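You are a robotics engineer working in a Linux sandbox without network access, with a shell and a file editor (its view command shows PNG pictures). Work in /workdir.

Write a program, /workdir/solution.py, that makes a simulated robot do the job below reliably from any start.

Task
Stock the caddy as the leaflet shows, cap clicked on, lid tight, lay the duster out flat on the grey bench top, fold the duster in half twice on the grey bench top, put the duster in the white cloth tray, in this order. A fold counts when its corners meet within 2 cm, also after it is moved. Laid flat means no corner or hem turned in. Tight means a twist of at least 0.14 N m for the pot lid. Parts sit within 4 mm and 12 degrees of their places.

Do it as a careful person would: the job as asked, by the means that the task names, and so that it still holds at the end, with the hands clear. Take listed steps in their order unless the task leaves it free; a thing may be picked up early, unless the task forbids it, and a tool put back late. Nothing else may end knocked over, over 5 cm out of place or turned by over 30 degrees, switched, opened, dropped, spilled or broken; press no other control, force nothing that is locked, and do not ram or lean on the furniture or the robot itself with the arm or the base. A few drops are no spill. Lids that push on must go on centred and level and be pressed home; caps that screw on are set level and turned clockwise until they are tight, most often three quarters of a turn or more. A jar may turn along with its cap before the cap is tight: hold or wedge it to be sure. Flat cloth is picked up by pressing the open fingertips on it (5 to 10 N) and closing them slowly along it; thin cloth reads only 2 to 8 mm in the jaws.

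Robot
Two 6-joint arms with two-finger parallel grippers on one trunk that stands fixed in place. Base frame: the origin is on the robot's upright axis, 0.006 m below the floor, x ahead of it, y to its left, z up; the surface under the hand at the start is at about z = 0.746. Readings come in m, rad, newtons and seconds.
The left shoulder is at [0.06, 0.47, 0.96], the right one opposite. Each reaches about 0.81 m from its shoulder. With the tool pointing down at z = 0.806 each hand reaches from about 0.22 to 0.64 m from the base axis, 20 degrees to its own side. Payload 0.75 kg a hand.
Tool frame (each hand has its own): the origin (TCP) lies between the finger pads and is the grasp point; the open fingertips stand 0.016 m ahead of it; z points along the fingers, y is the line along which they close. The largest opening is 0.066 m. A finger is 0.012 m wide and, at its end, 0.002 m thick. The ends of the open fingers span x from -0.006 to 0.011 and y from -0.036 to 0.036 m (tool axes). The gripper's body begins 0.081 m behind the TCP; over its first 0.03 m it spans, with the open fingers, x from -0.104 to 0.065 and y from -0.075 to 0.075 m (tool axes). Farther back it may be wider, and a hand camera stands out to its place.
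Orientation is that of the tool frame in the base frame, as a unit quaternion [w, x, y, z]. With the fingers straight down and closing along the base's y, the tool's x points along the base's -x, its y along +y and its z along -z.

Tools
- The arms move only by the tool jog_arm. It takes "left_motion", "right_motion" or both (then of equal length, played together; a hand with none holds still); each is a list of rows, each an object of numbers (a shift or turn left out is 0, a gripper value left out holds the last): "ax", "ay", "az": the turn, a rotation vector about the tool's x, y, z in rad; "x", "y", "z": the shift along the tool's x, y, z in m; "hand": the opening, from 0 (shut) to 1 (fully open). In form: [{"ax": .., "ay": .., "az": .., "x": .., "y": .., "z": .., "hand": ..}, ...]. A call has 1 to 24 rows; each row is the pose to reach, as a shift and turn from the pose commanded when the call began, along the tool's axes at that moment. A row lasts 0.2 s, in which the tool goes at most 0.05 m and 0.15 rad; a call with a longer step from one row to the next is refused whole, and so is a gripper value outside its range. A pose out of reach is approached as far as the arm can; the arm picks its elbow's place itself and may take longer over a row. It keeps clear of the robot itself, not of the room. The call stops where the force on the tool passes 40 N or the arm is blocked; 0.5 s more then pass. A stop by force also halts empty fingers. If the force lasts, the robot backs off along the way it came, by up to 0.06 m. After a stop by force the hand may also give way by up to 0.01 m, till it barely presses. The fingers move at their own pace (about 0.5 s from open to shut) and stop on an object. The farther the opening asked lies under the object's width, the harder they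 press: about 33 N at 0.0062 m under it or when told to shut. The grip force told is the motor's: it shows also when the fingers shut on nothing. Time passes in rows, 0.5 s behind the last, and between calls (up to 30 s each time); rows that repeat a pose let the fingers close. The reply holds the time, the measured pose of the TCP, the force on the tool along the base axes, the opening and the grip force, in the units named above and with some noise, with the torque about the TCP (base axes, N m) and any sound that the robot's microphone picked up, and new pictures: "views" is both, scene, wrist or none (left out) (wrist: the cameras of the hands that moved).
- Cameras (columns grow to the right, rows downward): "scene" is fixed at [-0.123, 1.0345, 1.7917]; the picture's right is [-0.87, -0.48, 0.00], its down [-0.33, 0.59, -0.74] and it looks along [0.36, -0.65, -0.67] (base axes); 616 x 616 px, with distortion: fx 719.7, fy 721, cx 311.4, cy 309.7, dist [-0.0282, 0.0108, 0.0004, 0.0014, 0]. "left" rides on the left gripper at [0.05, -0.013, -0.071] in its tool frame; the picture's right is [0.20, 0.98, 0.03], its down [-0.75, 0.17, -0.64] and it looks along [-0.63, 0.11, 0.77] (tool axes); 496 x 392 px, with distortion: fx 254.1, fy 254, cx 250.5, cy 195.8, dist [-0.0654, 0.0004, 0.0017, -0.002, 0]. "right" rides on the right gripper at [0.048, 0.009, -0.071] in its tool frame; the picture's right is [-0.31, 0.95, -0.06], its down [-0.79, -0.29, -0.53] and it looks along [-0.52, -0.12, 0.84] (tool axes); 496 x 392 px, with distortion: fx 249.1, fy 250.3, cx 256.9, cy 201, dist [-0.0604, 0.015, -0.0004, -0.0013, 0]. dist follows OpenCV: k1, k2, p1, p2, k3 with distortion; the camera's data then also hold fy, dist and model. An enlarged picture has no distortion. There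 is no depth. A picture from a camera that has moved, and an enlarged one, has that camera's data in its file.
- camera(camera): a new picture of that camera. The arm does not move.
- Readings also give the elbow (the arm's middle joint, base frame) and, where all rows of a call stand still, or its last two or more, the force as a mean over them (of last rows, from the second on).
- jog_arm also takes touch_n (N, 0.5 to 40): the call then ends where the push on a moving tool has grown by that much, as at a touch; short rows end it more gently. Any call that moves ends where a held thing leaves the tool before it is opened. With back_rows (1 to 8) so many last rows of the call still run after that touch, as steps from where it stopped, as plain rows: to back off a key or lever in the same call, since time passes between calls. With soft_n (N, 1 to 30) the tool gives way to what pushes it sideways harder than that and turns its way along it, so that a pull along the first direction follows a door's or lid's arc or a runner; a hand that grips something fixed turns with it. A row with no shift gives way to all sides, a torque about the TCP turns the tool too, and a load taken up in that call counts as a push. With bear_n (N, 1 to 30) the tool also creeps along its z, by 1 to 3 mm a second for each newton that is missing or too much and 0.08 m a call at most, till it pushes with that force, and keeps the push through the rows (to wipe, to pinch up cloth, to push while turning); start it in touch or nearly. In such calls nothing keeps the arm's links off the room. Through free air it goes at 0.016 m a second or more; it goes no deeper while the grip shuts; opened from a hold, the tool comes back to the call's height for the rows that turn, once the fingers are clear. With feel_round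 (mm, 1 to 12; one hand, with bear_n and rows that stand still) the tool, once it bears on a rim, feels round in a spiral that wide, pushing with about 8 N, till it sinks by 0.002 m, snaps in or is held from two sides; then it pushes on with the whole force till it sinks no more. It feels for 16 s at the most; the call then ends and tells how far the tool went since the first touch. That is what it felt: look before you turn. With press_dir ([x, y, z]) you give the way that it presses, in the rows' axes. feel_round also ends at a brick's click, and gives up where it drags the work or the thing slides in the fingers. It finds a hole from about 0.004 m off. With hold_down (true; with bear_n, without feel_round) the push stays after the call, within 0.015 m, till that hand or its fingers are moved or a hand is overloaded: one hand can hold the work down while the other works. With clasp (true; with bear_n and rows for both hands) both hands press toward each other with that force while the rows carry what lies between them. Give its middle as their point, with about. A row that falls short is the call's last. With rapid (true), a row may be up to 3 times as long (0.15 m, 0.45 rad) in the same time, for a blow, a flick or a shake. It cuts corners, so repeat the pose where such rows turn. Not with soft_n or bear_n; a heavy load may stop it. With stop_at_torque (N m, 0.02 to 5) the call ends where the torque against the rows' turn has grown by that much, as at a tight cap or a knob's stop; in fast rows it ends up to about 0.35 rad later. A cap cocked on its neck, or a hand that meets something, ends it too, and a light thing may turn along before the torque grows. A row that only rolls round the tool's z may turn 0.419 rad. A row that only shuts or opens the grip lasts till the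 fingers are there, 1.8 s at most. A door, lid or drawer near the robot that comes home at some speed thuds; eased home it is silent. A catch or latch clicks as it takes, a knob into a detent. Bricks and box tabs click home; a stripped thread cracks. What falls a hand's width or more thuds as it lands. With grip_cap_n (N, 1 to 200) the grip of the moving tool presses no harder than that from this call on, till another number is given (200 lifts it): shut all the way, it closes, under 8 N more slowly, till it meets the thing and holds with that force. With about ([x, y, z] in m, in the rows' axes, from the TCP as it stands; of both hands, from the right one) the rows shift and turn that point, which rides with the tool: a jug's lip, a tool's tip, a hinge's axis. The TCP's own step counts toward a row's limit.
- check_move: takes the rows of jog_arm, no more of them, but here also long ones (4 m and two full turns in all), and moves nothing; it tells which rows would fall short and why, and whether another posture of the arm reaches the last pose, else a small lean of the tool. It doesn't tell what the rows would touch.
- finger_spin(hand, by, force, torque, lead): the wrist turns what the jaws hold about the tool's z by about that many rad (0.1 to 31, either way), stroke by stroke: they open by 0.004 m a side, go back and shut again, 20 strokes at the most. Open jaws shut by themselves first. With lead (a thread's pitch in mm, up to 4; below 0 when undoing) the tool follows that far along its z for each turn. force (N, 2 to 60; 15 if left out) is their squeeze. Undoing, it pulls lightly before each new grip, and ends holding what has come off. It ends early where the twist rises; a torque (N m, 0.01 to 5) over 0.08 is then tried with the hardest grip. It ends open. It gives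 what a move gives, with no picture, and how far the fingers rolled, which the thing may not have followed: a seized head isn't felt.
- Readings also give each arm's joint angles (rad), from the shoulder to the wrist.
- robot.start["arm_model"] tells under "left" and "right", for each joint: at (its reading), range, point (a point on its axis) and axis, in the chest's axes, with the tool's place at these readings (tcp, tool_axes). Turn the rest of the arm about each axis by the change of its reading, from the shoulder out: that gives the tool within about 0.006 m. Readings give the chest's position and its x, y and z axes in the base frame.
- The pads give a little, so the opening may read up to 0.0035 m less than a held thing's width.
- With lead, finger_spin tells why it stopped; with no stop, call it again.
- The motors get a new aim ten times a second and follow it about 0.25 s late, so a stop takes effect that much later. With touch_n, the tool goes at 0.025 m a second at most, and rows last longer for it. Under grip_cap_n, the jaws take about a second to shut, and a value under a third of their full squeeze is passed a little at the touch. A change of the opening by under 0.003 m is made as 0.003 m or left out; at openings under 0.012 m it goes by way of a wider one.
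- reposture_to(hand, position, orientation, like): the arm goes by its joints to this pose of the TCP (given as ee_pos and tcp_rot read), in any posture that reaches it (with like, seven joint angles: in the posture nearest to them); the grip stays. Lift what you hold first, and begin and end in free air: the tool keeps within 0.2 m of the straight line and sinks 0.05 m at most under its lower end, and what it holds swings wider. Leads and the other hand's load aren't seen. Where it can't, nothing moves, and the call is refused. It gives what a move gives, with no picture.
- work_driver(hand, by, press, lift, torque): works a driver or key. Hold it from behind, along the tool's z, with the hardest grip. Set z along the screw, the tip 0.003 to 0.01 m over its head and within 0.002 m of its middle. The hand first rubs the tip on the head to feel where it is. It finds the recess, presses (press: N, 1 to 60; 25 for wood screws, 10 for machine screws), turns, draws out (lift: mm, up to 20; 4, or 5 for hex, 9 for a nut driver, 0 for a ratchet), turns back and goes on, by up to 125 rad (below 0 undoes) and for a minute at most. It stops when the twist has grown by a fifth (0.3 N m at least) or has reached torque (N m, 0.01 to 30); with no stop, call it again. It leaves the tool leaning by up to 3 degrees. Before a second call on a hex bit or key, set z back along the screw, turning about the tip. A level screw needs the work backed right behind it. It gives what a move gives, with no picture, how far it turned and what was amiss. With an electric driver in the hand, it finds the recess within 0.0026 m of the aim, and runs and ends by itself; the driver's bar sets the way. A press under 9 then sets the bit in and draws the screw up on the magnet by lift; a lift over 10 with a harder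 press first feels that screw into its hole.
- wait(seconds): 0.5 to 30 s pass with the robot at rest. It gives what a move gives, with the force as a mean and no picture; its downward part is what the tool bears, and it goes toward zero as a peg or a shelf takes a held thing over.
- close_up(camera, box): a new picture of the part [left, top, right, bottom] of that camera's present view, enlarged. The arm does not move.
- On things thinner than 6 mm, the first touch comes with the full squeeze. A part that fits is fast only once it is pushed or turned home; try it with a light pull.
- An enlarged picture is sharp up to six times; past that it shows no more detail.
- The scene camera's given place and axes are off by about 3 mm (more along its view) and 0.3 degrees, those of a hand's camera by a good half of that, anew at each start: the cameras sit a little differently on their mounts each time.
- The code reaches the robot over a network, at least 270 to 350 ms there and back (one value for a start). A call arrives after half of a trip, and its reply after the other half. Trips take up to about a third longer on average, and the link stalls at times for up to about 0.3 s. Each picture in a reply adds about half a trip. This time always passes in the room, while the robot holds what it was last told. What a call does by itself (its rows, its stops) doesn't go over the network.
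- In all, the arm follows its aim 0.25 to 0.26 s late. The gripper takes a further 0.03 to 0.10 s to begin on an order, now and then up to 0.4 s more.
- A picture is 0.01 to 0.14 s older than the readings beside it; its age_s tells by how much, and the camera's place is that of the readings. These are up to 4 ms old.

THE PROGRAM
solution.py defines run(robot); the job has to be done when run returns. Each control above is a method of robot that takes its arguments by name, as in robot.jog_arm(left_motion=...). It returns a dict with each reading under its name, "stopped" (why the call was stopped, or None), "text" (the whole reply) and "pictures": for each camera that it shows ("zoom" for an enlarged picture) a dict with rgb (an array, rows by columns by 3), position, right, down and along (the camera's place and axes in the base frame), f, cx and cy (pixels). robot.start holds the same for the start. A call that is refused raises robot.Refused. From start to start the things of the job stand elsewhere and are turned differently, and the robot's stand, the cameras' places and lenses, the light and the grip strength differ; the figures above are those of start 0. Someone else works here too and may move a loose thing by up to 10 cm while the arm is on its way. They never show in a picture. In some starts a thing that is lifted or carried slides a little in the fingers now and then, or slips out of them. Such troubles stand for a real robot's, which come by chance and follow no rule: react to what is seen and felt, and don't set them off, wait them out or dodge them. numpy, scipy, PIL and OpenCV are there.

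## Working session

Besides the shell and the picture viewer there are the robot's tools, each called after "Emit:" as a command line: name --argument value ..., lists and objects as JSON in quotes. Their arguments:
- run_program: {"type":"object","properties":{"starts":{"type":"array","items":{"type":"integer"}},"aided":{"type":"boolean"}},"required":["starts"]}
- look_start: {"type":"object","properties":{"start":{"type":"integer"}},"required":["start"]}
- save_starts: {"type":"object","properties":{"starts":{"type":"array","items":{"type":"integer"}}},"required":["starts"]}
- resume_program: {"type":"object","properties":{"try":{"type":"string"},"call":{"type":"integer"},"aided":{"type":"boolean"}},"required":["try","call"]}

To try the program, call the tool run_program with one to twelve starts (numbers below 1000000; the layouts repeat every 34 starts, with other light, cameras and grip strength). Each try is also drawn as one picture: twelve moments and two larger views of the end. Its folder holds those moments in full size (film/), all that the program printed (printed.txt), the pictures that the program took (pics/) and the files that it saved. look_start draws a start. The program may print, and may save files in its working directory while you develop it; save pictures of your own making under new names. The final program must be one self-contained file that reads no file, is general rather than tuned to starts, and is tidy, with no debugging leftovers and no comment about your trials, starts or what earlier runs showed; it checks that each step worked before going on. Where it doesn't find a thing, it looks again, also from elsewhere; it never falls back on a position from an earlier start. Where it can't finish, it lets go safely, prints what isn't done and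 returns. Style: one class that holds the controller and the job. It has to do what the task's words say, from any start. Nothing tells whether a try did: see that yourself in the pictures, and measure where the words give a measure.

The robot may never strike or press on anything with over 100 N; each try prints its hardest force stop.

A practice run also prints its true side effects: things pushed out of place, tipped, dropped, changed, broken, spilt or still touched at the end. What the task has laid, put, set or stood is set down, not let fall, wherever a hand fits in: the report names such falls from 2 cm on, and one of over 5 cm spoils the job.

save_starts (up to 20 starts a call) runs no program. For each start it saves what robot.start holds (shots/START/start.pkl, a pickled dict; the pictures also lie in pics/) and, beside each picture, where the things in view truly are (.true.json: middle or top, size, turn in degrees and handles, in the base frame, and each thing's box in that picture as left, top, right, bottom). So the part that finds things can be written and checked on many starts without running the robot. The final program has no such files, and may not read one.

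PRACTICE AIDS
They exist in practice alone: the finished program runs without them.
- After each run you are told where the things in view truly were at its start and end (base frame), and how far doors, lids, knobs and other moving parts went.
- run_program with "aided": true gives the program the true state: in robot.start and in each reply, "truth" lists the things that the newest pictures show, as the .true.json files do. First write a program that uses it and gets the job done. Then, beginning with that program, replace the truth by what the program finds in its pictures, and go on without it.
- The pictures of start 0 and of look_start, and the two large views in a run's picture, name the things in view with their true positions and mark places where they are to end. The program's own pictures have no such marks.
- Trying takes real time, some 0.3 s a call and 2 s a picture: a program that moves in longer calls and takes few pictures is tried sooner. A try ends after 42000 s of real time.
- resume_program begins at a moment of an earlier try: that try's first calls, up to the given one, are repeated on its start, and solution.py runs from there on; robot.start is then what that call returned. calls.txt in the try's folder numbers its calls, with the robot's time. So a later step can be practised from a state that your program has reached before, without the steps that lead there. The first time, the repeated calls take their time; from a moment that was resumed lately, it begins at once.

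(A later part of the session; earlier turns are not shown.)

View /workdir/tmp/o.png

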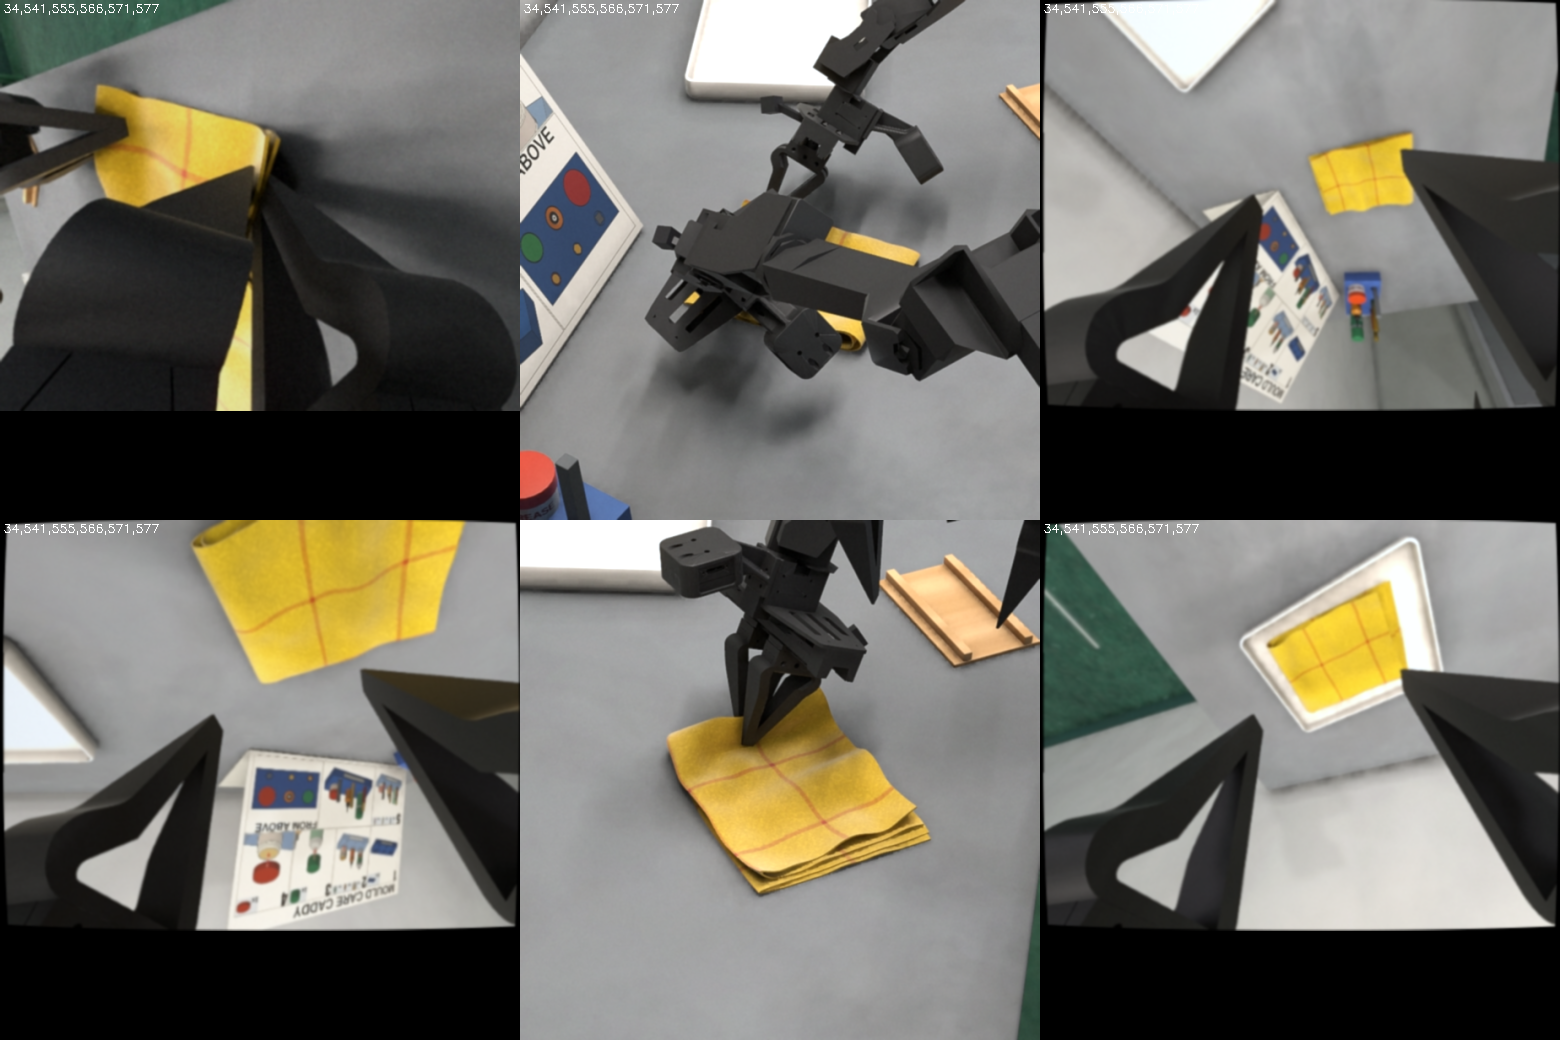

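```bash
cd /workdir && export PYTHONPATH=$PYTHONPATH:. && cat dev/util.py | head -40 && tail -3 runs/108_start57/calls.txt | cut -c1-200 && ls runs/108_start57/*.pkl && cat > tmp/t9.py <<'EOF'
from dev.util import *
j=state('108_start57','516_seen')
for far_x,y0 in ((.63,-.02),(.60,-.02),(.585,0.),(.63,.08),(.63,-.1)):
  for h in HANDS:
    c=pose(np.eye(3),[far_x-.354,y0-SENSE[h]*.07,j.level]);out=[]
    for slant in (-.55,-.4,-.25,-.1,.05,.2):
        s=j.arc()[-1].copy();s[4]=slant;s[6]=np.pi
        t=j.side_hold(h,c,s,0);q=j.postures({h:t})[h]
        out.append('%4.0f %5.2f %5.2f|'%(np.degrees(np.arccos(abs(t[2,1]))),q[5],min((q-JOINT_LOW)[:5].min(),(JOINT_HIGH-q)[:5].min())))
    print(far_x,y0,h[0],*out)
log=pickle.load(open('runs/108_start57/log.pkl','rb'))
for e in log:
    if e['n'] in (500,541):
        for h in HANDS: print(e['n'],h,e['q'][h],np.degrees(np.arccos(abs(e['tool'][h][2,1]))),e['tool'][h][:3,0])
print(log[0]['reply'].keys())
import pickle
s=pickle.load(open('shots/59/start.pkl','rb'));print([ (k['range']) for k in s['arm_model']['left']['joints']] if 'joints' in s['arm_model']['left'] else s['arm_model']['left'])
EOF
python tmp/t9.py
```

```text
import sys,glob,json,pickle;sys.path[:0]=['/workdir/dev','/workdir/tmp']
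from lib import *
from mont import mont
def views(run):
    """call number -> (view loader, log entry)"""
    run=sorted(glob.glob(f'/workdir/runs/{run}*'),key=len)[0];log=pickle.load(open(run+'/log.pkl','rb'))
    fs=sorted(glob.glob(run+'/pics/*.png'),key=lambda f:int(f.split('/')[-1].split('_')[0]));ls=[l for l in log if l['control'] in('camera','close_up')]
    fs=fs[len(fs)-len(ls):]
    return {l['n']:(f,l) for f,l in zip(fs,ls)}
def load(e):
    f,l=e;p=json.load(open(f[:-3]+'json'));p['rgb']=cv2.imread(f)[...,::-1];return make_view(p,l['frame'],l['grey'])
def state(run,name=''):
    run=sorted(glob.glob(f'/workdir/runs/{run}*'),key=len)[0];f=sorted(glob.glob(f'{run}/state_*{name}.pkl'),key=lambda f:int(f.split('state_')[1].split('_')[0]))[-1]
    j=Dev.__new__(Dev);j.__dict__.update(pickle.load(open(f,'rb')));j.note=print;return j
def bgr(im): return (im*150).clip(0,255).astype(np.uint8)[...,::-1].copy()
def topdown(v,c,half=.25,cell=.001): return bgr(sample(v['image'],project(v,level_grid(np.array(c),half,cell)[::-1,::-1].transpose(1,0,2))))
575 1112.2 s jog_arm
576 1114.4 s jog_arm
577 1114.7 s camera
runs/108_start57/log.pkl
runs/108_start57/state_475_seen.pkl
runs/108_start57/state_506_seen.pkl
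runs/108_start57/state_516_seen.pkl
runs/108_start57/state_547_folded.pkl
runs/108_start57/state_547_seen.pkl
runs/108_start57/state_577_away.pkl
0.63 -0.02 l   69  2.88 -0.02|   63  2.88 -0.09|   61  2.88 -0.21|   58  2.89 -0.32|   55  2.89 -0.32|   52  2.89 -0.32|
0.63 -0.02 r   59  2.88  0.12|   55  2.88  0.08|   53  2.89  0.02|   52  2.89 -0.08|   53  2.89 -0.31|   51  2.89 -0.32|
0.6 -0.02 l   65  2.87  0.08|   59  2.88  0.04|   56  2.88 -0.02|   55  2.89 -0.12|   55  2.89 -0.32|   52  2.89 -0.32|
0.6 -0.02 r   55  2.88  0.13|   52  2.88  0.17|   51  2.89  0.12|   50  2.89  0.06|   49  2.89 -0.03|   49  2.89 -0.18|
0.585 0.0 l   60  2.87  0.17|   55  2.88  0.13|   53  2.88  0.08|   51  2.89  0.01|   51  2.89 -0.09|   52  2.89 -0.32|
0.585 0.0 r   56  2.88  0.10|   53  2.88  0.18|   51  2.89  0.13|   50  2.89  0.07|   49  2.89 -0.01|   49  2.89 -0.13|
0.63 0.08 l   54  2.88  0.17|   52  2.88  0.12|   51  2.89  0.06|   50  2.89 -0.03|   50  2.89 -0.17|   50  2.89 -0.32|
0.63 0.08 r   48 -2.14 -0.18|   72  2.88 -0.32|   65  2.88 -0.32|   60  2.89 -0.32|   56  2.89 -0.32|   53  2.89 -0.31|
0.63 -0.1 l   48 -2.02 -0.32|   74  2.88 -0.32|   67  2.88 -0.32|   61  2.89 -0.32|   57  2.89 -0.32|   54  2.89 -0.31|
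0.63 -0.1 r   50  2.88  0.22|   49  2.89  0.19|   49  2.89  0.14|   48  2.89  0.07|   48  2.89 -0.02|   48  2.89 -0.17|
500 left [0.39 0.85 1.51 1.15 0.73 2.69] 48.06812678177854 [0.99 0.05 0.1 ]
500 right [0.33 0.91 1.31 0.85 0.87 2.76] 54.047061875298766 [0.98 0.17 0.09]
541 left [0.57 1.15 0.84 0.68 0.64 2.89] 63.51879688442515 [ 0.84 -0.21  0.51]
541 right [0.55 1.   1.16 0.85 0.39 2.89] 58.837563814877385 [ 0.9  -0.    0.43]
dict_keys(['stopped', 'text', 'time', 'left_ee_pos', 'left_tcp_rot', 'left_wrist_force', 'left_moment', 'left_grip_width', 'left_grasp_force', 'left_joint angles', 'left_elbow', 'right_ee_pos', 'right_tcp_rot', 'right_wrist_force', 'right_moment', 'right_grip_width', 'right_grasp_force', 'right_joint angles', 'right_elbow', "left joints allow a turn about the tool's z of", "right joints allow a turn about the tool's z of", 'chest position', 'chest axes', 'truth'])
{'at': [1.05226, 0.24086, 0.0, 1.26048, 0.00105, 1.65684, 1.0479], 'range': [[-3.05433, 3.05433], [-1.81514, 1.22173], [0.0, 0.0], [0.03491, 3.10669], [-3.05433, 3.05433], [-1.8326, 2.19911], [-3.05433, 3.05433]], 'point': [[0.06, 0.47, -0.0481], [0.06, 0.47, 0.0], [0.06, 0.47, 0.0], [0.1241, 0.3576, 0.2771], [0.223, 0.1843, 0.291], [0.2724, 0.0977, 0.298], [0.2715, 0.0991, 0.1933]], 'axis': [[0.0, 0.0, -1.0], [0.8686, 0.4955, 0.0], [0.0, 0.0, 0.0], [0.8686, 0.4955, 0.0], [-0.4943, 0.8665, -0.0695], [0.8686, 0.4955, -0.001], [0.0091, -0.0138, 0.9999]], 'slides': [False, False, False, False, False, False, False], 'tcp': [0.2707, 0.1004, 0.0983], 'tool_axes': [[-1.0, 0.0036, 0.0083], [0.0038, 0.9999, 0.0138], [-0.0083, 0.0138, -0.9999]]}
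```

```bash
cd /workdir && export PYTHONPATH=$PYTHONPATH:. && cp -r src src_bak_108 && cat > tmp/e.py <<'EOF'
from dev.ed import *
put('src/70_cloth.py','arc','''    def arc(self):
        """The stops of hands that turn the duster's near end over for its next fold."""
        half, (slant, drawn, _) = DUSTER_SIZE[self.folds] / 2, FOLDS[self.folds]
        return np.array([(max(half - (half - END_INSET) * np.cos(angle) - drawn, END_INSET), ENTRY[-1, 1],
                          0.003 + 0.002 * (1 + self.folds) * angle + (half - END_INSET) * (0.81 * sine + 0.2 * sine ** 4),
                          0.0, slant, 0.83 + (slant - 0.5) * sine ** 2, min(angle, 0.97 * np.pi))
                         for angle in np.linspace(0, np.pi, 13) for sine in [np.sin(angle)]])
''')
sub('src/10_head.py',"# The duster's rim with no,","""# For each fold: how far the hands point ahead, how far they draw the duster in as they lift it, and how far they lay it beyond its end.
FOLDS = [(0.05, 0.0, 0.0), (-0.15, 0.075, 0.006)]
# The duster's rim with no,""")
sub('src/70_cloth.py',"""        far = {hand: aims[hand] @ corner @ pose(np.eye(3), -(arc[-1, 0] + ends[hand]) * EX)
               for hand, corner in self.track(self.corners_of(rim, 1)).items()}
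""","""        _, drawn, beyond = FOLDS[self.folds]
        far = {hand: aims[hand] @ corner @ pose(np.eye(3), (beyond - arc[-1, 0] - ends[hand]) * EX)
               for hand, corner in self.track(self.corners_of(rim - 0.8 * drawn * near["left"][:3, 0], 1)).items()}
""")
sub('src/70_cloth.py',"0.75 * DUSTER_SIZE[self.folds] * EX)","(0.75 * DUSTER_SIZE[self.folds] - drawn) * EX)")
EOF
python tmp/e.py && cat > tmp/r5.py <<'EOF'
MARKS=('seen',)
def experiment(j):
    def stop(*a): raise KeyError('spread')
    Dev.spread=stop
    j.fold_duster();j.mark('folded')
    rim=j.see_duster()
    c=j.corners_of(rim,1)['left']
    for inset,force in ((.012,3.),):
        st={'left':j.stances('left',carry(c,[-inset,-inset,0.004]),ANY_WAY)[0][1][0]}
        st=j.take_aim(st,rim)
        j.touch_down(st,0.0,.03);j.press([st]*10,0.0,force);j.snap('pressed',c[:3,3])
        j.sweep([j.raised(st,.07)],touching=False);j.snap('after',c[:3,3])
    j.put_away();j.mark('away')
EOF
python build.py tmp/r5.py && sed -i 's/((.63,-.02),(.60,-.02),(.585,0.),(.63,.08),(.63,-.1))/((.63,-.02),(.66,0),(.63,.06),(.63,-.08))/; /^log=/,$d' tmp/t9.py && python tmp/t9.py
```

```text
UNKNOWN in_tool
unused: {'work'} set()
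0.63 -0.02 l   60  2.87  0.13|   55  2.88  0.18|   52  2.88  0.14|   51  2.89  0.08|   50  2.89  0.00|   50  2.89 -0.11|
0.63 -0.02 r   50  2.88  0.04|   49  2.89  0.18|   48  2.89  0.24|   48  2.89  0.20|   48  2.89  0.14|   48  2.89  0.06|
0.66 0 l   60  2.87  0.17|   55  2.88  0.13|   53  2.88  0.08|   51  2.89  0.01|   51  2.89 -0.09|   52  2.89 -0.32|
0.66 0 r   56  2.88  0.10|   53  2.88  0.18|   51  2.89  0.13|   50  2.89  0.07|   49  2.89 -0.01|   49  2.89 -0.13|
0.63 0.06 l   49  2.88  0.16|   48  2.89  0.29|   48  2.89  0.25|   48  2.89  0.21|   48  2.89  0.15|   48  2.89  0.07|
0.63 0.06 r   66  2.87  0.05|   58  2.88  0.14|   54  2.88  0.10|   52  2.89  0.04|   51  2.89 -0.04|   51  2.89 -0.18|
0.63 -0.08 l   75  2.87  0.07|   65  2.88  0.04|   60  2.88 -0.01|   57  2.88 -0.09|   57  2.88 -0.28|   54  2.89 -0.32|
0.63 -0.08 r   48  2.84  0.10|   48  2.87  0.23|   48  2.87  0.31|   48  2.86  0.27|   48  2.84  0.21|   48  2.81  0.15|
```

Emit:
resume_program --try "096_start57" --call 472 --aided true

```text
start 57: the program ran to its end; ended at 1131 s after 116 calls; force stops 0; side effects: none; picture: runs/109_start57/film.png
truly, at the start (base frame, m): care caddy middle [0.552, 0.241, 0.747], turned -105.0 degrees; spray can middle [0.53, 0.072, 0.783], turned 171.0 degrees; grease pot middle [0.322, 0.303, 0.758], turned -160.0 degrees; oil bottle middle [0.297, 0.017, 0.782], turned -89.0 degrees; wire brush middle [0.43, -0.414, 0.745], turned 42.0 degrees; brass rod middle [0.385, -0.414, 0.748], turned 42.0 degrees; polishing stone middle [0.332, -0.41, 0.738], turned 6.0 degrees; can cap middle [0.396, 0.013, 0.746], turned -72.0 degrees; pot lid middle [0.512, 0.389, 0.738], turned -11.0 degrees; duster middle [0.537, -0.112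, 0.75], its own corners [[0.459, -0.037, 0.733], [0.445, -0.153, 0.736], [0.617, -0.122, 0.733], [0.621, -0.012, 0.739]], 27% lying open; grey bench top top [0.601, -0.057, 0.732], turned -84.0 degrees; white cloth tray top [0.704, -0.385, 0.736], turned -73.0 degrees; tool rest middle [0.373, -0.343, 0.738], turned -138.0 degrees
truly, at the end (base frame, m): care caddy middle [0.623, 0.381, 0.747], turned -102.0 degrees; spray can middle [0.655, 0.441, 0.79], turned -161.0 degrees; grease pot middle [0.627, 0.321, 0.765], turned 104.0 degrees; oil bottle middle [0.642, 0.382, 0.789], turned 28.0 degrees; wire brush middle [0.605, 0.45, 0.795], turned 167.0 degrees; brass rod middle [0.594, 0.393, 0.794], turned 125.0 degrees; polishing stone middle [0.579, 0.332, 0.789], turned -12.0 degrees; can cap middle [0.655, 0.441, 0.833], turned -31.0 degrees; pot lid middle [0.627, 0.321, 0.789], turned 48.0 degrees; duster middle [0.711, -0.397, 0.741], its own corners [[0.626, -0.325, 0.738], [0.628, -0.338, 0.737], [0.632, -0.331, 0.737], [0.625, -0.341, 0.751]], 25% lying open; grey bench top top [0.601, -0.057, 0.732], turned -84.0 degrees; white cloth tray top [0.704, -0.385, 0.736], turned -73.0 degrees; cloth tray middle [0.704, -0.385, 0.745], turned -73.0 degrees; tool rest middle [0.375, -0.342, 0.738], turned -137.0 degrees
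```

```bash
cd /workdir && export PYTHONPATH=$PYTHONPATH:. && cat runs/109_start57/notes.txt | grep -v 'aim\|MARK\|STATE\|steeper' | cut -c1-200 | tail -28; python tmp/show.py 4 400 $(ls runs/109_start57/*cloth.jpg | tail -n +4) 109_start57:541,558,560
```

```text
[498 941.0] cloth track left 2.0695 [531.48 169.39] [-6.  3.] [[393, 139, 149], [442, -189, 149], [575, -187, 1], [530, 166, 1]]
[498 941.0] cloth track right 2.0683 [ 576.4 -187.1] [2. 4.] [[393, 139, 149], [442, -189, 149], [575, -187, 1], [530, 166, 1]]
[500 946.9]    SNAP down [[534, 159, 24], [571, -180, 18], [576, -186, 1], [534, 167, 1]] [0.0018, 0.0018] [9, 10]
[506 961.3] cloth area 0.521 sides [361. 140. 361. 141.] dent 6 | (0.51, 13) [[536, 169, 5], [577, -180, 1], [572, -186, 1], [533, 167, 1]] ('GAP', [5, 7, 351, 355, 356, 349])
[506 961.3] folding place 0.15 [0.45 0.  ] 0.0
[506 961.3] SWIVEL 1.0 0.11
[516 983.8] cloth area 0.516 sides [363. 142. 356. 139.] dent 8 | (0.51, 13) [[286, 77, 5], [635, 59, 1], [640, 54, 1], [289, 74, 1]] ('GAP', [5, 7, 349, 351, 354, 346])
[523 997.4]    go 0.0 -4 0.013 0.0198
[529 1012.9]    slid left 0.023 [[283, 71, 18], [631, 50, 1], [637, 45, 1], [285, 71, 9]]
[532 1019.1]    slid right 0.024 [[284, 70, 23], [631, 50, 1], [637, 45, 1], [286, 69, 17]]
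[534 1022.3]    SNAP left [[284, 69, 23], [631, 50, 1], [637, 45, 1], [286, 69, 17]] 0.0024 80 [ 2.  -1.7  0.8]
[534 1022.3] GRIP left 0.0024 0.023 [[21, -1, -23], [19, 4, -18]]
[534 1022.3] GRIP right 0.0024 0.024 []
[539 1028.7] cloth track left 2.0781 [583.93  59.23] [ 4. -4.] [[386, 71, 190], [578, 58, 1], [584, 52, 1], [380, 64, 190]]
[539 1028.7] cloth track right 2.0637 [575.05 -89.65] [  0. -11.] [[386, 71, 190], [578, 58, 1], [584, 52, 1], [380, 64, 190]]
[541 1035.8]    SNAP down [[572, 47, 39], [578, 58, 1], [584, 52, 1], [576, 36, 36]] [0.0024, 0.0024] [15, 15]
[547 1050.5] cloth area 0.261 sides [179. 141. 175. 147.] dent 5 | (0.25, 23) [[585, 59, 3], [577, 59, 1], [583, 54, 1], [582, 57, 13]] ('GAP', [10, 7, 8, 12, 5, 13])
[550 1053.2] cloth area 0.261 sides [180. 141. 174. 146.] dent 6 | (0.25, 23) [[585, 59, 3], [577, 59, 1], [583, 54, 1], [582, 57, 13]] ('GAP', [10, 7, 8, 12, 5, 13])
[556 1065.0]    SNAP pressed [[587, 58, 2], [579, 58, 1], [585, 53, 1], [584, 57, 5]] [0.0, 0.0655] [8, 297]
[558 1067.5]    SNAP after [[586, 58, 3], [578, 59, 1], [584, 53, 1], [583, 57, 13]] [0.0, 0.0655] [68, 297]
[561 1071.9] tray 1.2514 ('vs truth', [-3.8, -1.7, -0.5], -73.0, 0) 106.5921
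[564 1077.8] cloth area 0.265 sides [178. 142. 176. 148.] dent 6 | (0.25, 23) [[586, 58, 3], [578, 59, 1], [584, 53, 1], [583, 57, 13]] ('GAP', [10, 8, 8, 12, 5, 13])
[575 1102.8] cloth area 0.263 sides [175. 146. 179. 143.] dent 8 | (0.26, 23) [[329, -65, 2], [337, -70, 1], [336, -62, 1], [333, -67, 13]] ('GAP', [11, 8, 9, 13, 7, 13])
[575 1102.8] tow 0.0024 [array([ 0.48, -0.11]), array([ 0.59, -0.21]), array([ 0.7 , -0.31]), array([ 0.73, -0.45])] lean 0.42
[581 1115.7] pinch right 0.056 3.0 0.0032 [ 3.1  2.1 -2.2] [-0.71 -0.69  4.85] [ 478.11 -108.33] lean 0.4311
[582 1115.7]    SNAP gripped [[327, -78, 2], [335, -83, 1], [334, -76, 1], [333, -82, 14]] [0.0661, 0.0032] [296, 9]
[588 1130.4] cloth area 0.249 sides [181. 133. 170. 144.] dent 6 | (0.25, 35) [[630, -324, 6], [632, -337, 5], [636, -330, 5], [629, -340, 19]] ('GAP', [20, 8, 13, 18, 8, 14])
[588 1130.4] in tray -0.0127
```

View /workdir/tmp/o.png

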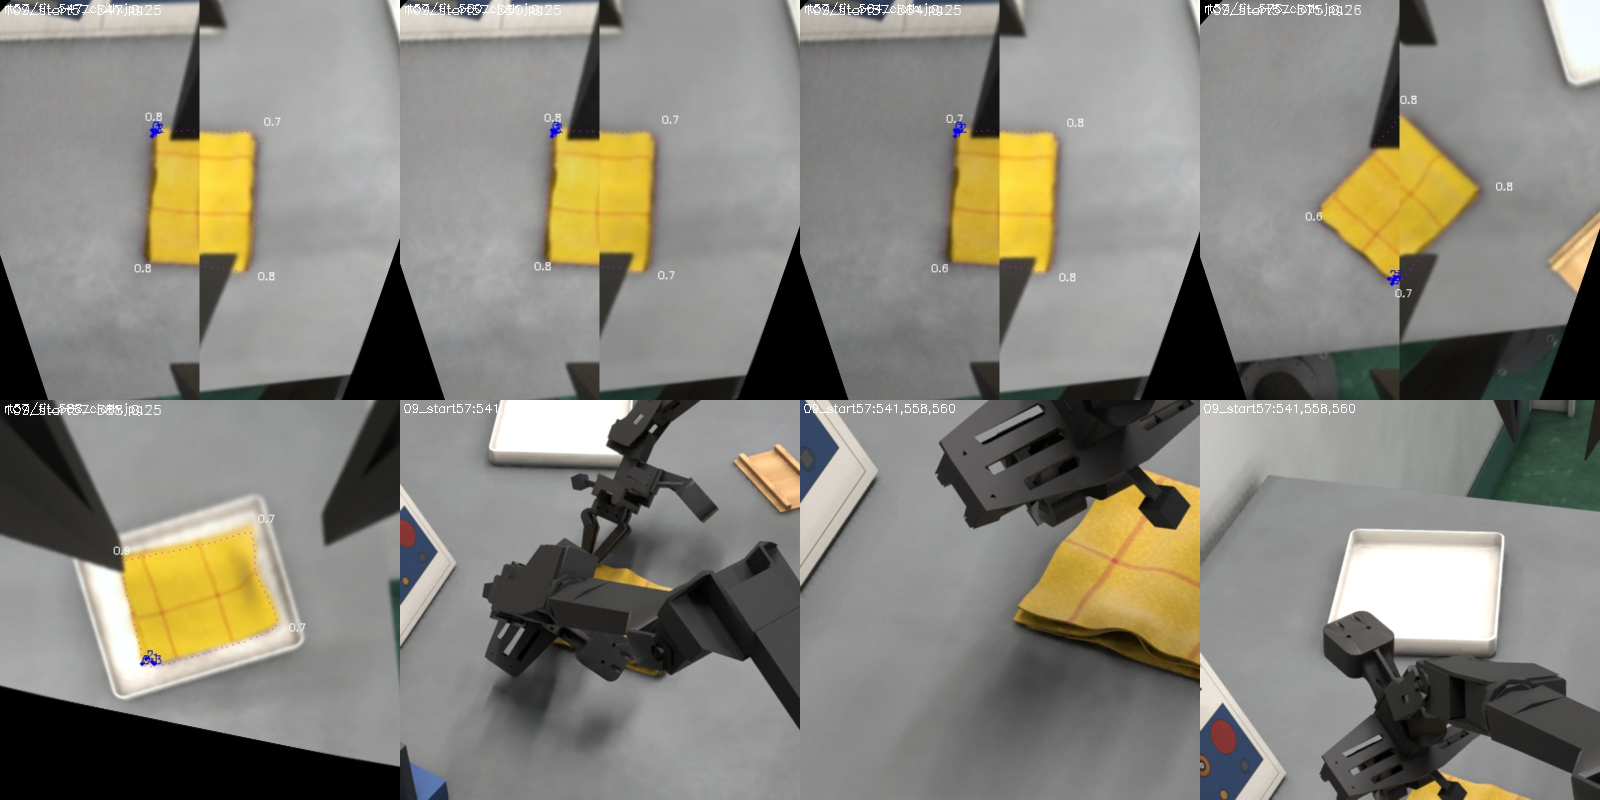

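```bash
cd /workdir && export PYTHONPATH=$PYTHONPATH:. && cat > tmp/tw.py <<'EOF'
"""tw.py RUN from to : own corners relative to the bottom one, along the way to the towing hand"""
from dev.util import *
for r in sys.argv[1].split(','):
  r=glob.glob(f'runs/{r}*')[0].split('/')[1];j=state('109_start57','575_seen');log=pickle.load(open(f'runs/{r}/log.pkl','rb'));T=inverse(j.to_true());last=None;print(r)
  for e in log:
    if int(sys.argv[2])<=e['n']<=int(sys.argv[3]):
        d=[t for t in e['reply'].get('truth',[]) if t['name']=='duster']
        if d:
            c=carry(T,np.array(d[0]['own_corners']));m=carry(T,np.array(d[0]['centre']));R=about_z(bearing(m-c.mean(0))-.67)
            s=' |'.join('%4d%4d%4d'%tuple(np.round((p-c[2])@R*1000)) for p in c[[1,0,3]])
            if s!=last: print(e['n'],s,' z %3d top %3d'%((c[2,2]-j.level)*1000,(d[0]['top_z']-.732)*1000),'tips',np.round((carry(e['tool']['right'],TIPS)-c[2])@R*1000),e['reply'].get('right_grip_width'))
            last=s
EOF
python tmp/tw.py 108 564 577; python tmp/tw.py 109 575 590
```

```text
Traceback (most recent call last):
  File "/workdir/tmp/tw.py", line 4, in <module>
    r=glob.glob(f'runs/{r}*')[0].split('/')[1];j=state('109_start57','575_seen');log=pickle.load(open(f'runs/{r}/log.pkl','rb'));T=inverse(j.to_true());last=None;print(r)
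                                                 ~~~~~^^^^^^^^^^^^^^^^^^^^^^^^^^
  File "/workdir/dev/util.py", line 13, in state
    run=sorted(glob.glob(f'/workdir/runs/{run}*'),key=len)[0];f=sorted(glob.glob(f'{run}/state_*{name}.pkl'),key=lambda f:int(f.split('state_')[1].split('_')[0]))[-1]
                                                                ~~~~~~~~~~~~~~~~~~~~~~~~~~~~~~~~~~~~~~~~~~~~~~~~~~~~~~~~~~~~~~~~~~~~~~~~~~~~~~~~~~~~~~~~~~~~~~~~~~^^^^
IndexError: list index out of range
Traceback (most recent call last):
  File "/workdir/tmp/tw.py", line 4, in <module>
    r=glob.glob(f'runs/{r}*')[0].split('/')[1];j=state('109_start57','575_seen');log=pickle.load(open(f'runs/{r}/log.pkl','rb'));T=inverse(j.to_true());last=None;print(r)
                                                 ~~~~~^^^^^^^^^^^^^^^^^^^^^^^^^^
  File "/workdir/dev/util.py", line 13, in state
    run=sorted(glob.glob(f'/workdir/runs/{run}*'),key=len)[0];f=sorted(glob.glob(f'{run}/state_*{name}.pkl'),key=lambda f:int(f.split('state_')[1].split('_')[0]))[-1]
                                                                ~~~~~~~~~~~~~~~~~~~~~~~~~~~~~~~~~~~~~~~~~~~~~~~~~~~~~~~~~~~~~~~~~~~~~~~~~~~~~~~~~~~~~~~~~~~~~~~~~~^^^^
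IndexError: list index out of range
```

```bash
cd /workdir && export PYTHONPATH=$PYTHONPATH:. && sed -i "s/575_seen/547_seen/" tmp/tw.py && python tmp/tw.py 108 564 577; python tmp/tw.py 109 575 590; sed -n '100,110p' runs/109_start57/calls.txt; grep -n '^57[0-9]' runs/109_start57/calls.txt
```

```text
108_start57
564    6  -2   1 |  11  -1   5 |  11   1  18  z   1 top  23 tips [230. -56. 285.] None
569    6  -2   1 |  11   0   5 |  16   3  17  z   1 top  31 tips [148.  69.   7.] 0.0063
570    6  -2   1 |  11   0   5 |  17   2  18  z   1 top  36 tips [145.  70.   9.] 0.0032
572    6  -1   1 |  12  -1   5 |  18   2  17  z   1 top  76 tips [135.  68.  51.] 0.0032
573    5  -1   1 |   9   2   6 |  22  -1  19  z   5 top  40 tips [151.  69.  11.] 0.0032
574    5  -2   1 |   8   1   6 |  21   0  19  z   5 top  31 tips [156.  71.   7.] 0.0399
575    5  -2   1 |   8   1   6 |  20  -1  19  z   5 top  31 tips [157.  71.  79.] 0.0399
109_start57
575    6  -5   0 |  -3  -7   1 |   1  -6  12  z   1 top  23 tips [231. -56. 288.] None
580    7  -5   0 |  -3  -6   1 |   4  -6  13  z   1 top  32 tips [136.  65.   5.] 0.008
581    5  -5   0 |  -4  -6   1 |   3  -5  13  z   1 top  36 tips [131.  66.   9.] 0.0032
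583    5  -6   0 |  -4  -6   1 |   3  -6  12  z   1 top  76 tips [124.  60.  49.] 0.0032
584    6  -5   0 |  -7  -3   1 |   8  -7  16  z   5 top  39 tips [139.  64.   9.] 0.0035
585    6  -6   0 |  -7  -4   1 |   8  -9  14  z   5 top  36 tips [142.  62.   9.] 0.0403
100 172.3 s jog_arm
101 172.7 s close_up
102 173.2 s close_up
103 175.3 s jog_arm
104 176.8 s jog_arm
105 178.6 s jog_arm
106 180.1 s jog_arm
107 181.8 s jog_arm
108 183.2 s jog_arm
109 184.9 s jog_arm
110 187.1 s jog_arm
570:570 1093.3 s jog_arm
571:571 1097.3 s jog_arm
572:572 1099.4 s jog_arm
573:573 1102.8 s jog_arm
574:574 1103.2 s camera
575:575 1103.7 s camera
576:576 1106.8 s jog_arm
577:577 1107.2 s camera
578:578 1109.6 s jog_arm
579:579 1111.2 s jog_arm
```

```bash
cd /workdir && export PYTHONPATH=$PYTHONPATH:. && cat > tmp/e.py <<'EOF'
from dev.ed import *
sub('src/70_cloth.py',"heights = 0.008 + 0.04 * ramp(np.arange(40), -1, 4) * ramp(np.arange(40), 39, 34)","heights = np.interp(np.arange(40), *V['heights'])")
sub('src/70_cloth.py',"0.056, 3.0, {hand: 0.5 * nose[:3, 0]})","V['width'], V['force'], {hand: V['out'] * nose[:3, 0]})")
sub('src/70_cloth.py',"(DUSTER_SIZE[1] / 4 - 0.036) * EX)","(DUSTER_SIZE[1] / 4 - V['nose']) * EX)")
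EOF
python tmp/e.py && cat > tmp/r6.py <<'EOF'
STATE='/workdir/runs/109_start57/state_547_folded.pkl'
def experiment(j):
    V.update(heights=((0,4,34,39),(.016,.048,.048,.008)),width=.056,force=3.,out=.5,nose=.036);V.update(next_variant())
    at_call(j,'109_start57',575)
    j.place['duster']=pose(about_z(-.75),[.44,-.07,j.level])
    sweep=j.sweep
    def parts(stops,*a,**k):
        if len(stops)<30: return sweep(stops,*a,**k)
        for s in (stops[:14],stops[14:26],stops[26:34],stops[34:]): sweep(s,*a,**k);j.snap('tow',j.tips('right')[:3,3]-.06*UP,(.25,.25,.08))
    j.sweep=parts
    j.tow_duster(j.see_duster(),'right');j.see_in_tray('right');j.snap('end',j.place['tray'][:3,3],(.22,.22,.03))
EOF
cat > tmp/queue.txt <<'EOF'
heights=((0,4,14,27,39),(.016,.048,.115,.115,.008)),width=.046,out=1.
EOF
python build.py tmp/r6.py
```

```text
UNKNOWN in_tool
unused: {'work'} set()
```

Emit:
resume_program --try "109_start57" --call 575 --aided true

```text
start 57: the program ran to its end; ended at 1140 s after 23 calls; force stops 0; side effects: none; picture: runs/110_start57/film.png
truly, at the start (base frame, m): care caddy middle [0.552, 0.241, 0.747], turned -105.0 degrees; spray can middle [0.53, 0.072, 0.783], turned 171.0 degrees; grease pot middle [0.322, 0.303, 0.758], turned -160.0 degrees; oil bottle middle [0.297, 0.017, 0.782], turned -89.0 degrees; wire brush middle [0.43, -0.414, 0.745], turned 42.0 degrees; brass rod middle [0.385, -0.414, 0.748], turned 42.0 degrees; polishing stone middle [0.332, -0.41, 0.738], turned 6.0 degrees; can cap middle [0.396, 0.013, 0.746], turned -72.0 degrees; pot lid middle [0.512, 0.389, 0.738], turned -11.0 degrees; duster middle [0.537, -0.112, 0.75], its own corners [[0.459, -0.037, 0.733], [0.445, -0.153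, 0.736], [0.617, -0.122, 0.733], [0.621, -0.012, 0.739]], 27% lying open; grey bench top top [0.601, -0.057, 0.732], turned -84.0 degrees; white cloth tray top [0.704, -0.385, 0.736], turned -73.0 degrees; tool rest middle [0.373, -0.343, 0.738], turned -138.0 degrees
truly, at the end (base frame, m): care caddy middle [0.623, 0.381, 0.747], turned -102.0 degrees; spray can middle [0.655, 0.441, 0.79], turned -161.0 degrees; grease pot middle [0.627, 0.321, 0.765], turned 104.0 degrees; oil bottle middle [0.642, 0.382, 0.789], turned 28.0 degrees; wire brush middle [0.605, 0.45, 0.795], turned 167.0 degrees; brass rod middle [0.594, 0.393, 0.794], turned 125.0 degrees; polishing stone middle [0.579, 0.332, 0.789], turned -12.0 degrees; can cap middle [0.655, 0.441, 0.833], turned -31.0 degrees; pot lid middle [0.627, 0.321, 0.789], turned 48.0 degrees; duster middle [0.702, -0.367, 0.74], its own corners [[0.616, -0.297, 0.739], [0.617, -0.307, 0.738], [0.619, -0.302, 0.737], [0.616, -0.315, 0.75]], 26% lying open; grey bench top top [0.601, -0.057, 0.732], turned -84.0 degrees; white cloth tray top [0.704, -0.385, 0.736], turned -73.0 degrees; cloth tray middle [0.704, -0.385, 0.745], turned -73.0 degrees; tool rest middle [0.375, -0.342, 0.738], turned -137.0 degrees
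```

```bash
cd /workdir && export PYTHONPATH=$PYTHONPATH:.; python tmp/tw.py 110 575 620; grep 'pinch\|GAP\|Error' runs/110_start57/notes.txt | cut -c1-220;  python tmp/show.py 3 420 110_start57:$(grep SNAP runs/110_start57/notes.txt | sed 's/\[\([0-9]*\).*/\1/' | paste -sd,)
```

```text
110_start57
576    6  -5   0 |  -3  -7   1 |   1  -6  12  z   1 top  23 tips [225. -45. 287.] 0.0655
583    7  -6   0 |  -2  -6   1 |   4  -6  14  z   1 top  23 tips [147.  65.   5.] 0.0091
584    6  -6   0 |  -3  -6   1 |   3  -6  14  z   1 top  23 tips [146.  65.   6.] 0.0088
586    4  -6   0 |  -5  -6   1 |   1  -5   9  z   1 top 124 tips [ 96.  47. 111.] 0.0084
588    4  -5   1 |  -7  -3   0 |  -2  -4  11  z   1 top 129 tips [103.  52. 117.] 0.0084
589    4  -5   1 |  -7  -3   0 |  -1  -3  11  z   1 top 130 tips [103.  52. 117.] None
590    3  -3   1 |  -6  -3  10 |  11  -4  20  z   5 top  76 tips [125.  60.  60.] 0.0084
591    3  -3   1 |  -6  -3  10 |  11  -5  20  z   5 top  77 tips [125.  60.  60.] None
592    4  -3   1 |  -6  -1   3 |  13  -4  17  z   5 top  27 tips [159.  69.   8.] 0.0084
594    4  -3   1 |  -6  -2   3 |  12  -7  13  z   5 top  25 tips [172.  68.   6.] 0.0403
595    4  -3   1 |  -6  -2   2 |  12  -6  13  z   5 top  25 tips [174.  70.  74.] 0.0403
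[578 1105.3] cloth area 0.263 sides [174. 146. 181. 143.] dent 7 | (0.26, 23) [[329, -65, 2], [337, -70, 1], [336, -62, 1], [333, -67, 13]] ('GAP', [11, 8, 9, 13, 7, 13])
[584 1118.1] pinch right 0.046 3.0 0.0088 [ 2.9  2.1 -1. ] [-0.03 -3.34  2.33] [ 478.58 -108.14] lean 0.4311
[597 1138.6] cloth area 0.252 sides [181. 138. 174. 139.] dent 6 | (0.26, 25) [[619, -296, 7], [620, -306, 6], [622, -301, 5], [620, -314, 18]] ('GAP', [21, 5, 10, 18, 6, 14])
```

View /workdir/tmp/o.png

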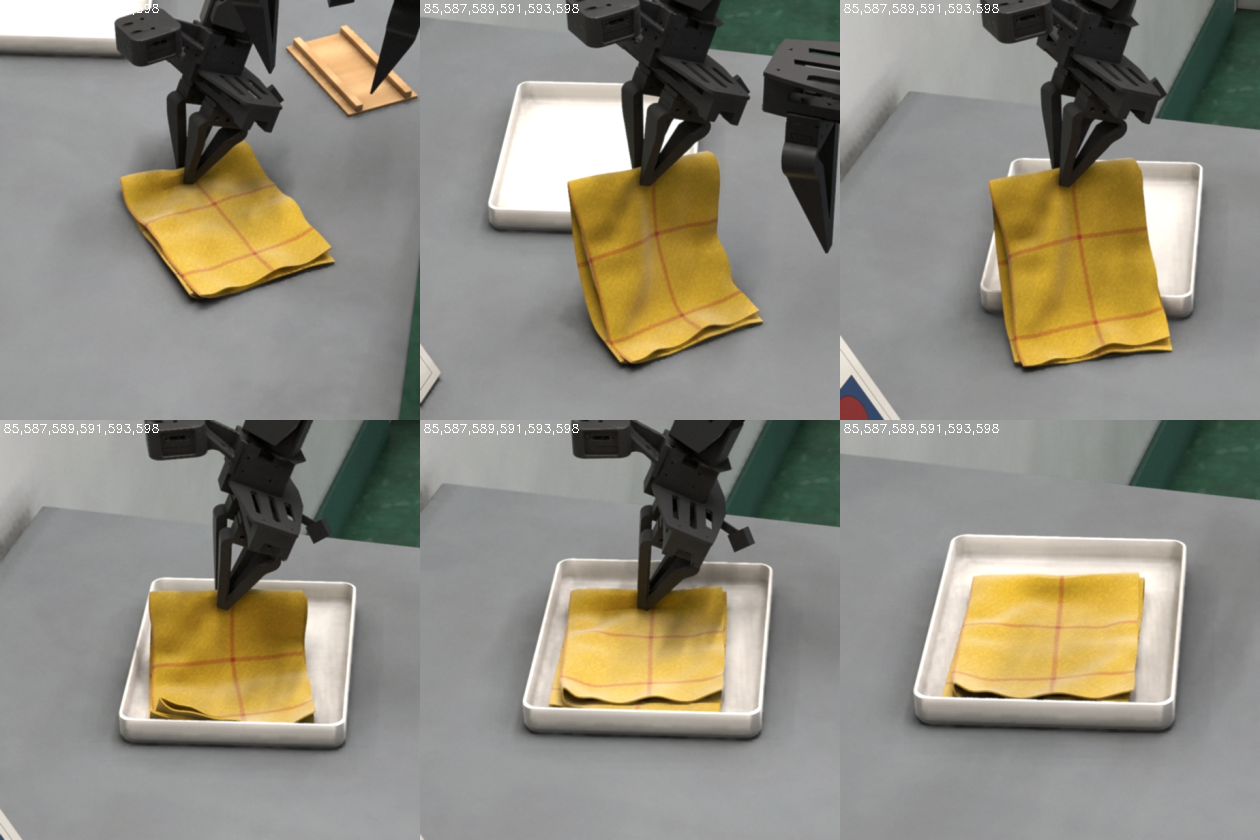

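```bash
cd /workdir && export PYTHONPATH=$PYTHONPATH:. && cat tmp/lay4.py && cat tmp/t6.py && python dev/show.py ease nearer_hand hover outlook && cat > tmp/t10.py <<'EOF'
from dev.util import *
seen={}
for f in sorted(glob.glob('shots/*/pics/*scene*.true.json')+glob.glob('shots/*/*scene*.true.json')):
    s=int(f.split('/')[1]);T={t['name']:t for t in (lambda d:d if isinstance(d,list) else d['things'])(json.load(open(f)))}
    t=T.get('white cloth tray')
    if t and s%34 not in seen:
        p=np.array(t.get('centre') or t.get('top'));seen[s%34]=1;d=flat(p-SHOULDER['right'])
        print(s%34,p[:2],'dist %.2f'%length(d),'axis-radial %4.0f'%np.degrees(wrap(2*(np.radians(t['yaw'])-bearing(d)))/2),end=' | ' if len(seen)%3 else '\n')
EOF
python tmp/t10.py
```

```text
from dev.util import *
def draw(j,tag,extra=()):
    S=330;im=np.full((190,400,3),255,np.uint8);P=lambda p:np.c_[200-np.asarray(p)[:,1]*S,190-(np.asarray(p)[:,0]-.17)*S].astype(np.int32)
    cv2.polylines(im,[P(carry(j.bench,box_corners((*BENCH_SIZE,0))[:4]))],True,(150,150,150))
    for n,c in (('caddy',(255,0,0)),('tray',(0,0,0)),('rest',(0,100,160))):
        if n in j.place: cv2.polylines(im,[P(carry(j.place[n],box_corners(BOXES[n])[:4]))],True,c)
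    if getattr(j,'caddy_home',None) is not None: cv2.polylines(im,[P(carry(j.caddy_home,box_corners(CADDY_SIZE)[:4]))],True,(255,200,200))
    if 'leaflet' in j.place: cv2.polylines(im,[P(carry(j.place['leaflet'],[[-.21,0,0],[.21,0,0],[.21,.146,0],[-.21,.146,0]]))],True,(0,160,0))
    cv2.polylines(im,[P(carry(j.site,box_corners(DUSTER_SIZE)[:4]))],True,(0,200,255),2)
    for e in extra: cv2.polylines(im,[P(e)],True,(0,0,255))
    cv2.putText(im,tag,(3,12),0,.45,(0,0,255));im[-1]=0;im[:,-1]=0
    return im
def sheet(ims,cols=4):
    while len(ims)%cols: ims.append(ims[0]*0)
    cv2.imwrite('tmp/o.png',np.vstack([np.hstack(ims[i:i+cols]) for i in range(0,len(ims),cols)]))
RUNS=sorted({f.split('/')[1] for f in glob.glob('runs/0[89]*/state_*site.pkl')},key=lambda r:(int(r.split('start')[1])%34,r))
if __name__=='__main__':
    last={int(r.split('start')[1])%34:r for r in RUNS}
    sheet([draw(state(r,'site'),f'{k} {r}') for k,r in last.items()])
from tmp.lay4 import *
import time
last={int(r.split('start')[1])%34:r for r in RUNS}
for k,r in last.items():
    j=state(r,'site');j.folds=0;j.note=lambda *a:0
    near={h:j.site@pose(np.eye(3),[-.136,-.177*SENSE[h],0]) for h in HANDS}
    S=[*ENTRY,*j.arc(),*j.arc()[-1]+LEAVING[3:]]
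    R={h:np.array([j.side_room(h,near[h],s) for s in S]) for h in HANDS}
    t=time.time();j.folds=1
    try: f=j.folding_place(carry(j.site,.068*EX));f=(f[:2,3].round(2),round(bearing(f[:,0]),2))
    except Exception as e: f=e
    print(k,r,[(''.join(str(round(s*10)) for s in R[h][:,1]),int(R[h][:,0].min()*1e3)) for h in HANDS],*f,round(time.time()-t,1)) if isinstance(f,tuple) else print(k,r,f)
    def ease(self, hand, tool, width, skip, load=None, rises=(0.02, 0.045, 0.075), least=0.0005):
        """How good a pose is that is reached from above: the more, the better; None if it won't do."""
        q = self.posture(hand, tool)
        if joint_room(q) < -0.07 or carry(tool, hand_points(width))[:, 2].min() < self.level - 0.003:
            return None
        way = [q] + [self.posture(hand, shifted(tool, rise * UP)) for rise in rises]
        room = min(map(joint_room, way))
        gap = min(self.clearance(hand, p, width, (*skip, "bench", "duster"), load) for p in way)
        if gap < least or room < -0.07 or np.abs(way[-1] - q).max() > 0.8:
            return None
        return (min(gap, 0.015) * 50 + min(room, 0.2) + 15 * min(room, 0.0) - 0.08 * (abs(q[3]) + abs(q[5]))
                - 2 * max(0.0, 0.95 - q[2]))
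    def nearer_hand(self, place):
        return min(HANDS, key=lambda hand: length(place - SHOULDER[hand]))
    def hover(self, hand, target, distance, yaw=0.0):
        q = self.outlook(hand, target, distance, yaw)
        if q is not None:
            self.travel(hand, q, OPENING)
        return q is not None
    def outlook(self, hand, target, distance, yaw=0.0):
        """A posture from which a hand's camera sees a place as nearly from above as the arm allows, or None."""
        way = bearing(target - SHOULDER[hand])
        for lean in np.arange(0, 1.3, 0.1):
            q = self.posture(hand, self.viewing_pose(hand, target, pointing_down(way + yaw, lean, way),
                                                     distance * (1 + 0.4 * lean)))
            if joint_room(q) > 0.05 and self.clearance(hand, q) > 0.03:
                return q
        return None
0 [ 0.67 -0.35] dist 0.62 axis-radial   55 | 10 [ 0.63 -0.35] dist 0.58 axis-radial  -84 | 11 [ 0.49 -0.42] dist 0.43 axis-radial   57
9 [ 0.61 -0.4 ] dist 0.55 axis-radial   65 | 12 [ 0.55 -0.37] dist 0.50 axis-radial   59 | 26 [0.66 0.24] dist 0.93 axis-radial   80
13 [ 0.54 -0.27] dist 0.52 axis-radial   81 | 14 [ 0.62 -0.37] dist 0.57 axis-radial   55 | 15 [ 0.63 -0.42] dist 0.58 axis-radial   40
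16 [ 0.65 -0.29] dist 0.61 axis-radial   43 | 17 [ 0.61 -0.38] dist 0.56 axis-radial   76 | 18 [ 0.64 -0.38] dist 0.58 axis-radial   79
19 [ 0.6  -0.37] dist 0.55 axis-radial   81 | 2 [ 0.55 -0.37] dist 0.50 axis-radial   60 | 20 [ 0.54 -0.34] dist 0.50 axis-radial   67
21 [ 0.59 -0.38] dist 0.53 axis-radial  -74 | 22 [ 0.65 -0.28] dist 0.62 axis-radial   42 | 23 [ 0.7  -0.39] dist 0.65 axis-radial  -81
24 [ 0.66 -0.32] dist 0.62 axis-radial   73 | 25 [ 0.68 -0.42] dist 0.62 axis-radial   84 | 27 [ 0.6  -0.34] dist 0.56 axis-radial   83
28 [ 0.6  -0.38] dist 0.55 axis-radial   73 | 3 [ 0.66 -0.36] dist 0.61 axis-radial   62 | 30 [ 0.67 -0.4 ] dist 0.62 axis-radial   63
31 [ 0.65 -0.33] dist 0.60 axis-radial   59 | 32 [ 0.62 -0.48] dist 0.56 axis-radial   69 | 33 [ 0.59 -0.47] dist 0.53 axis-radial   69
4 [ 0.61 -0.35] dist 0.56 axis-radial   71 | 5 [ 0.61 -0.37] dist 0.56 axis-radial   68 | 6 [ 0.62 -0.45] dist 0.56 axis-radial   65
7 [ 0.64 -0.56] dist 0.58 axis-radial  -82 | 8 [ 0.66 -0.58] dist 0.61 axis-radial  -88 | 29 [ 0.57 -0.07] dist 0.65 axis-radial   18
```

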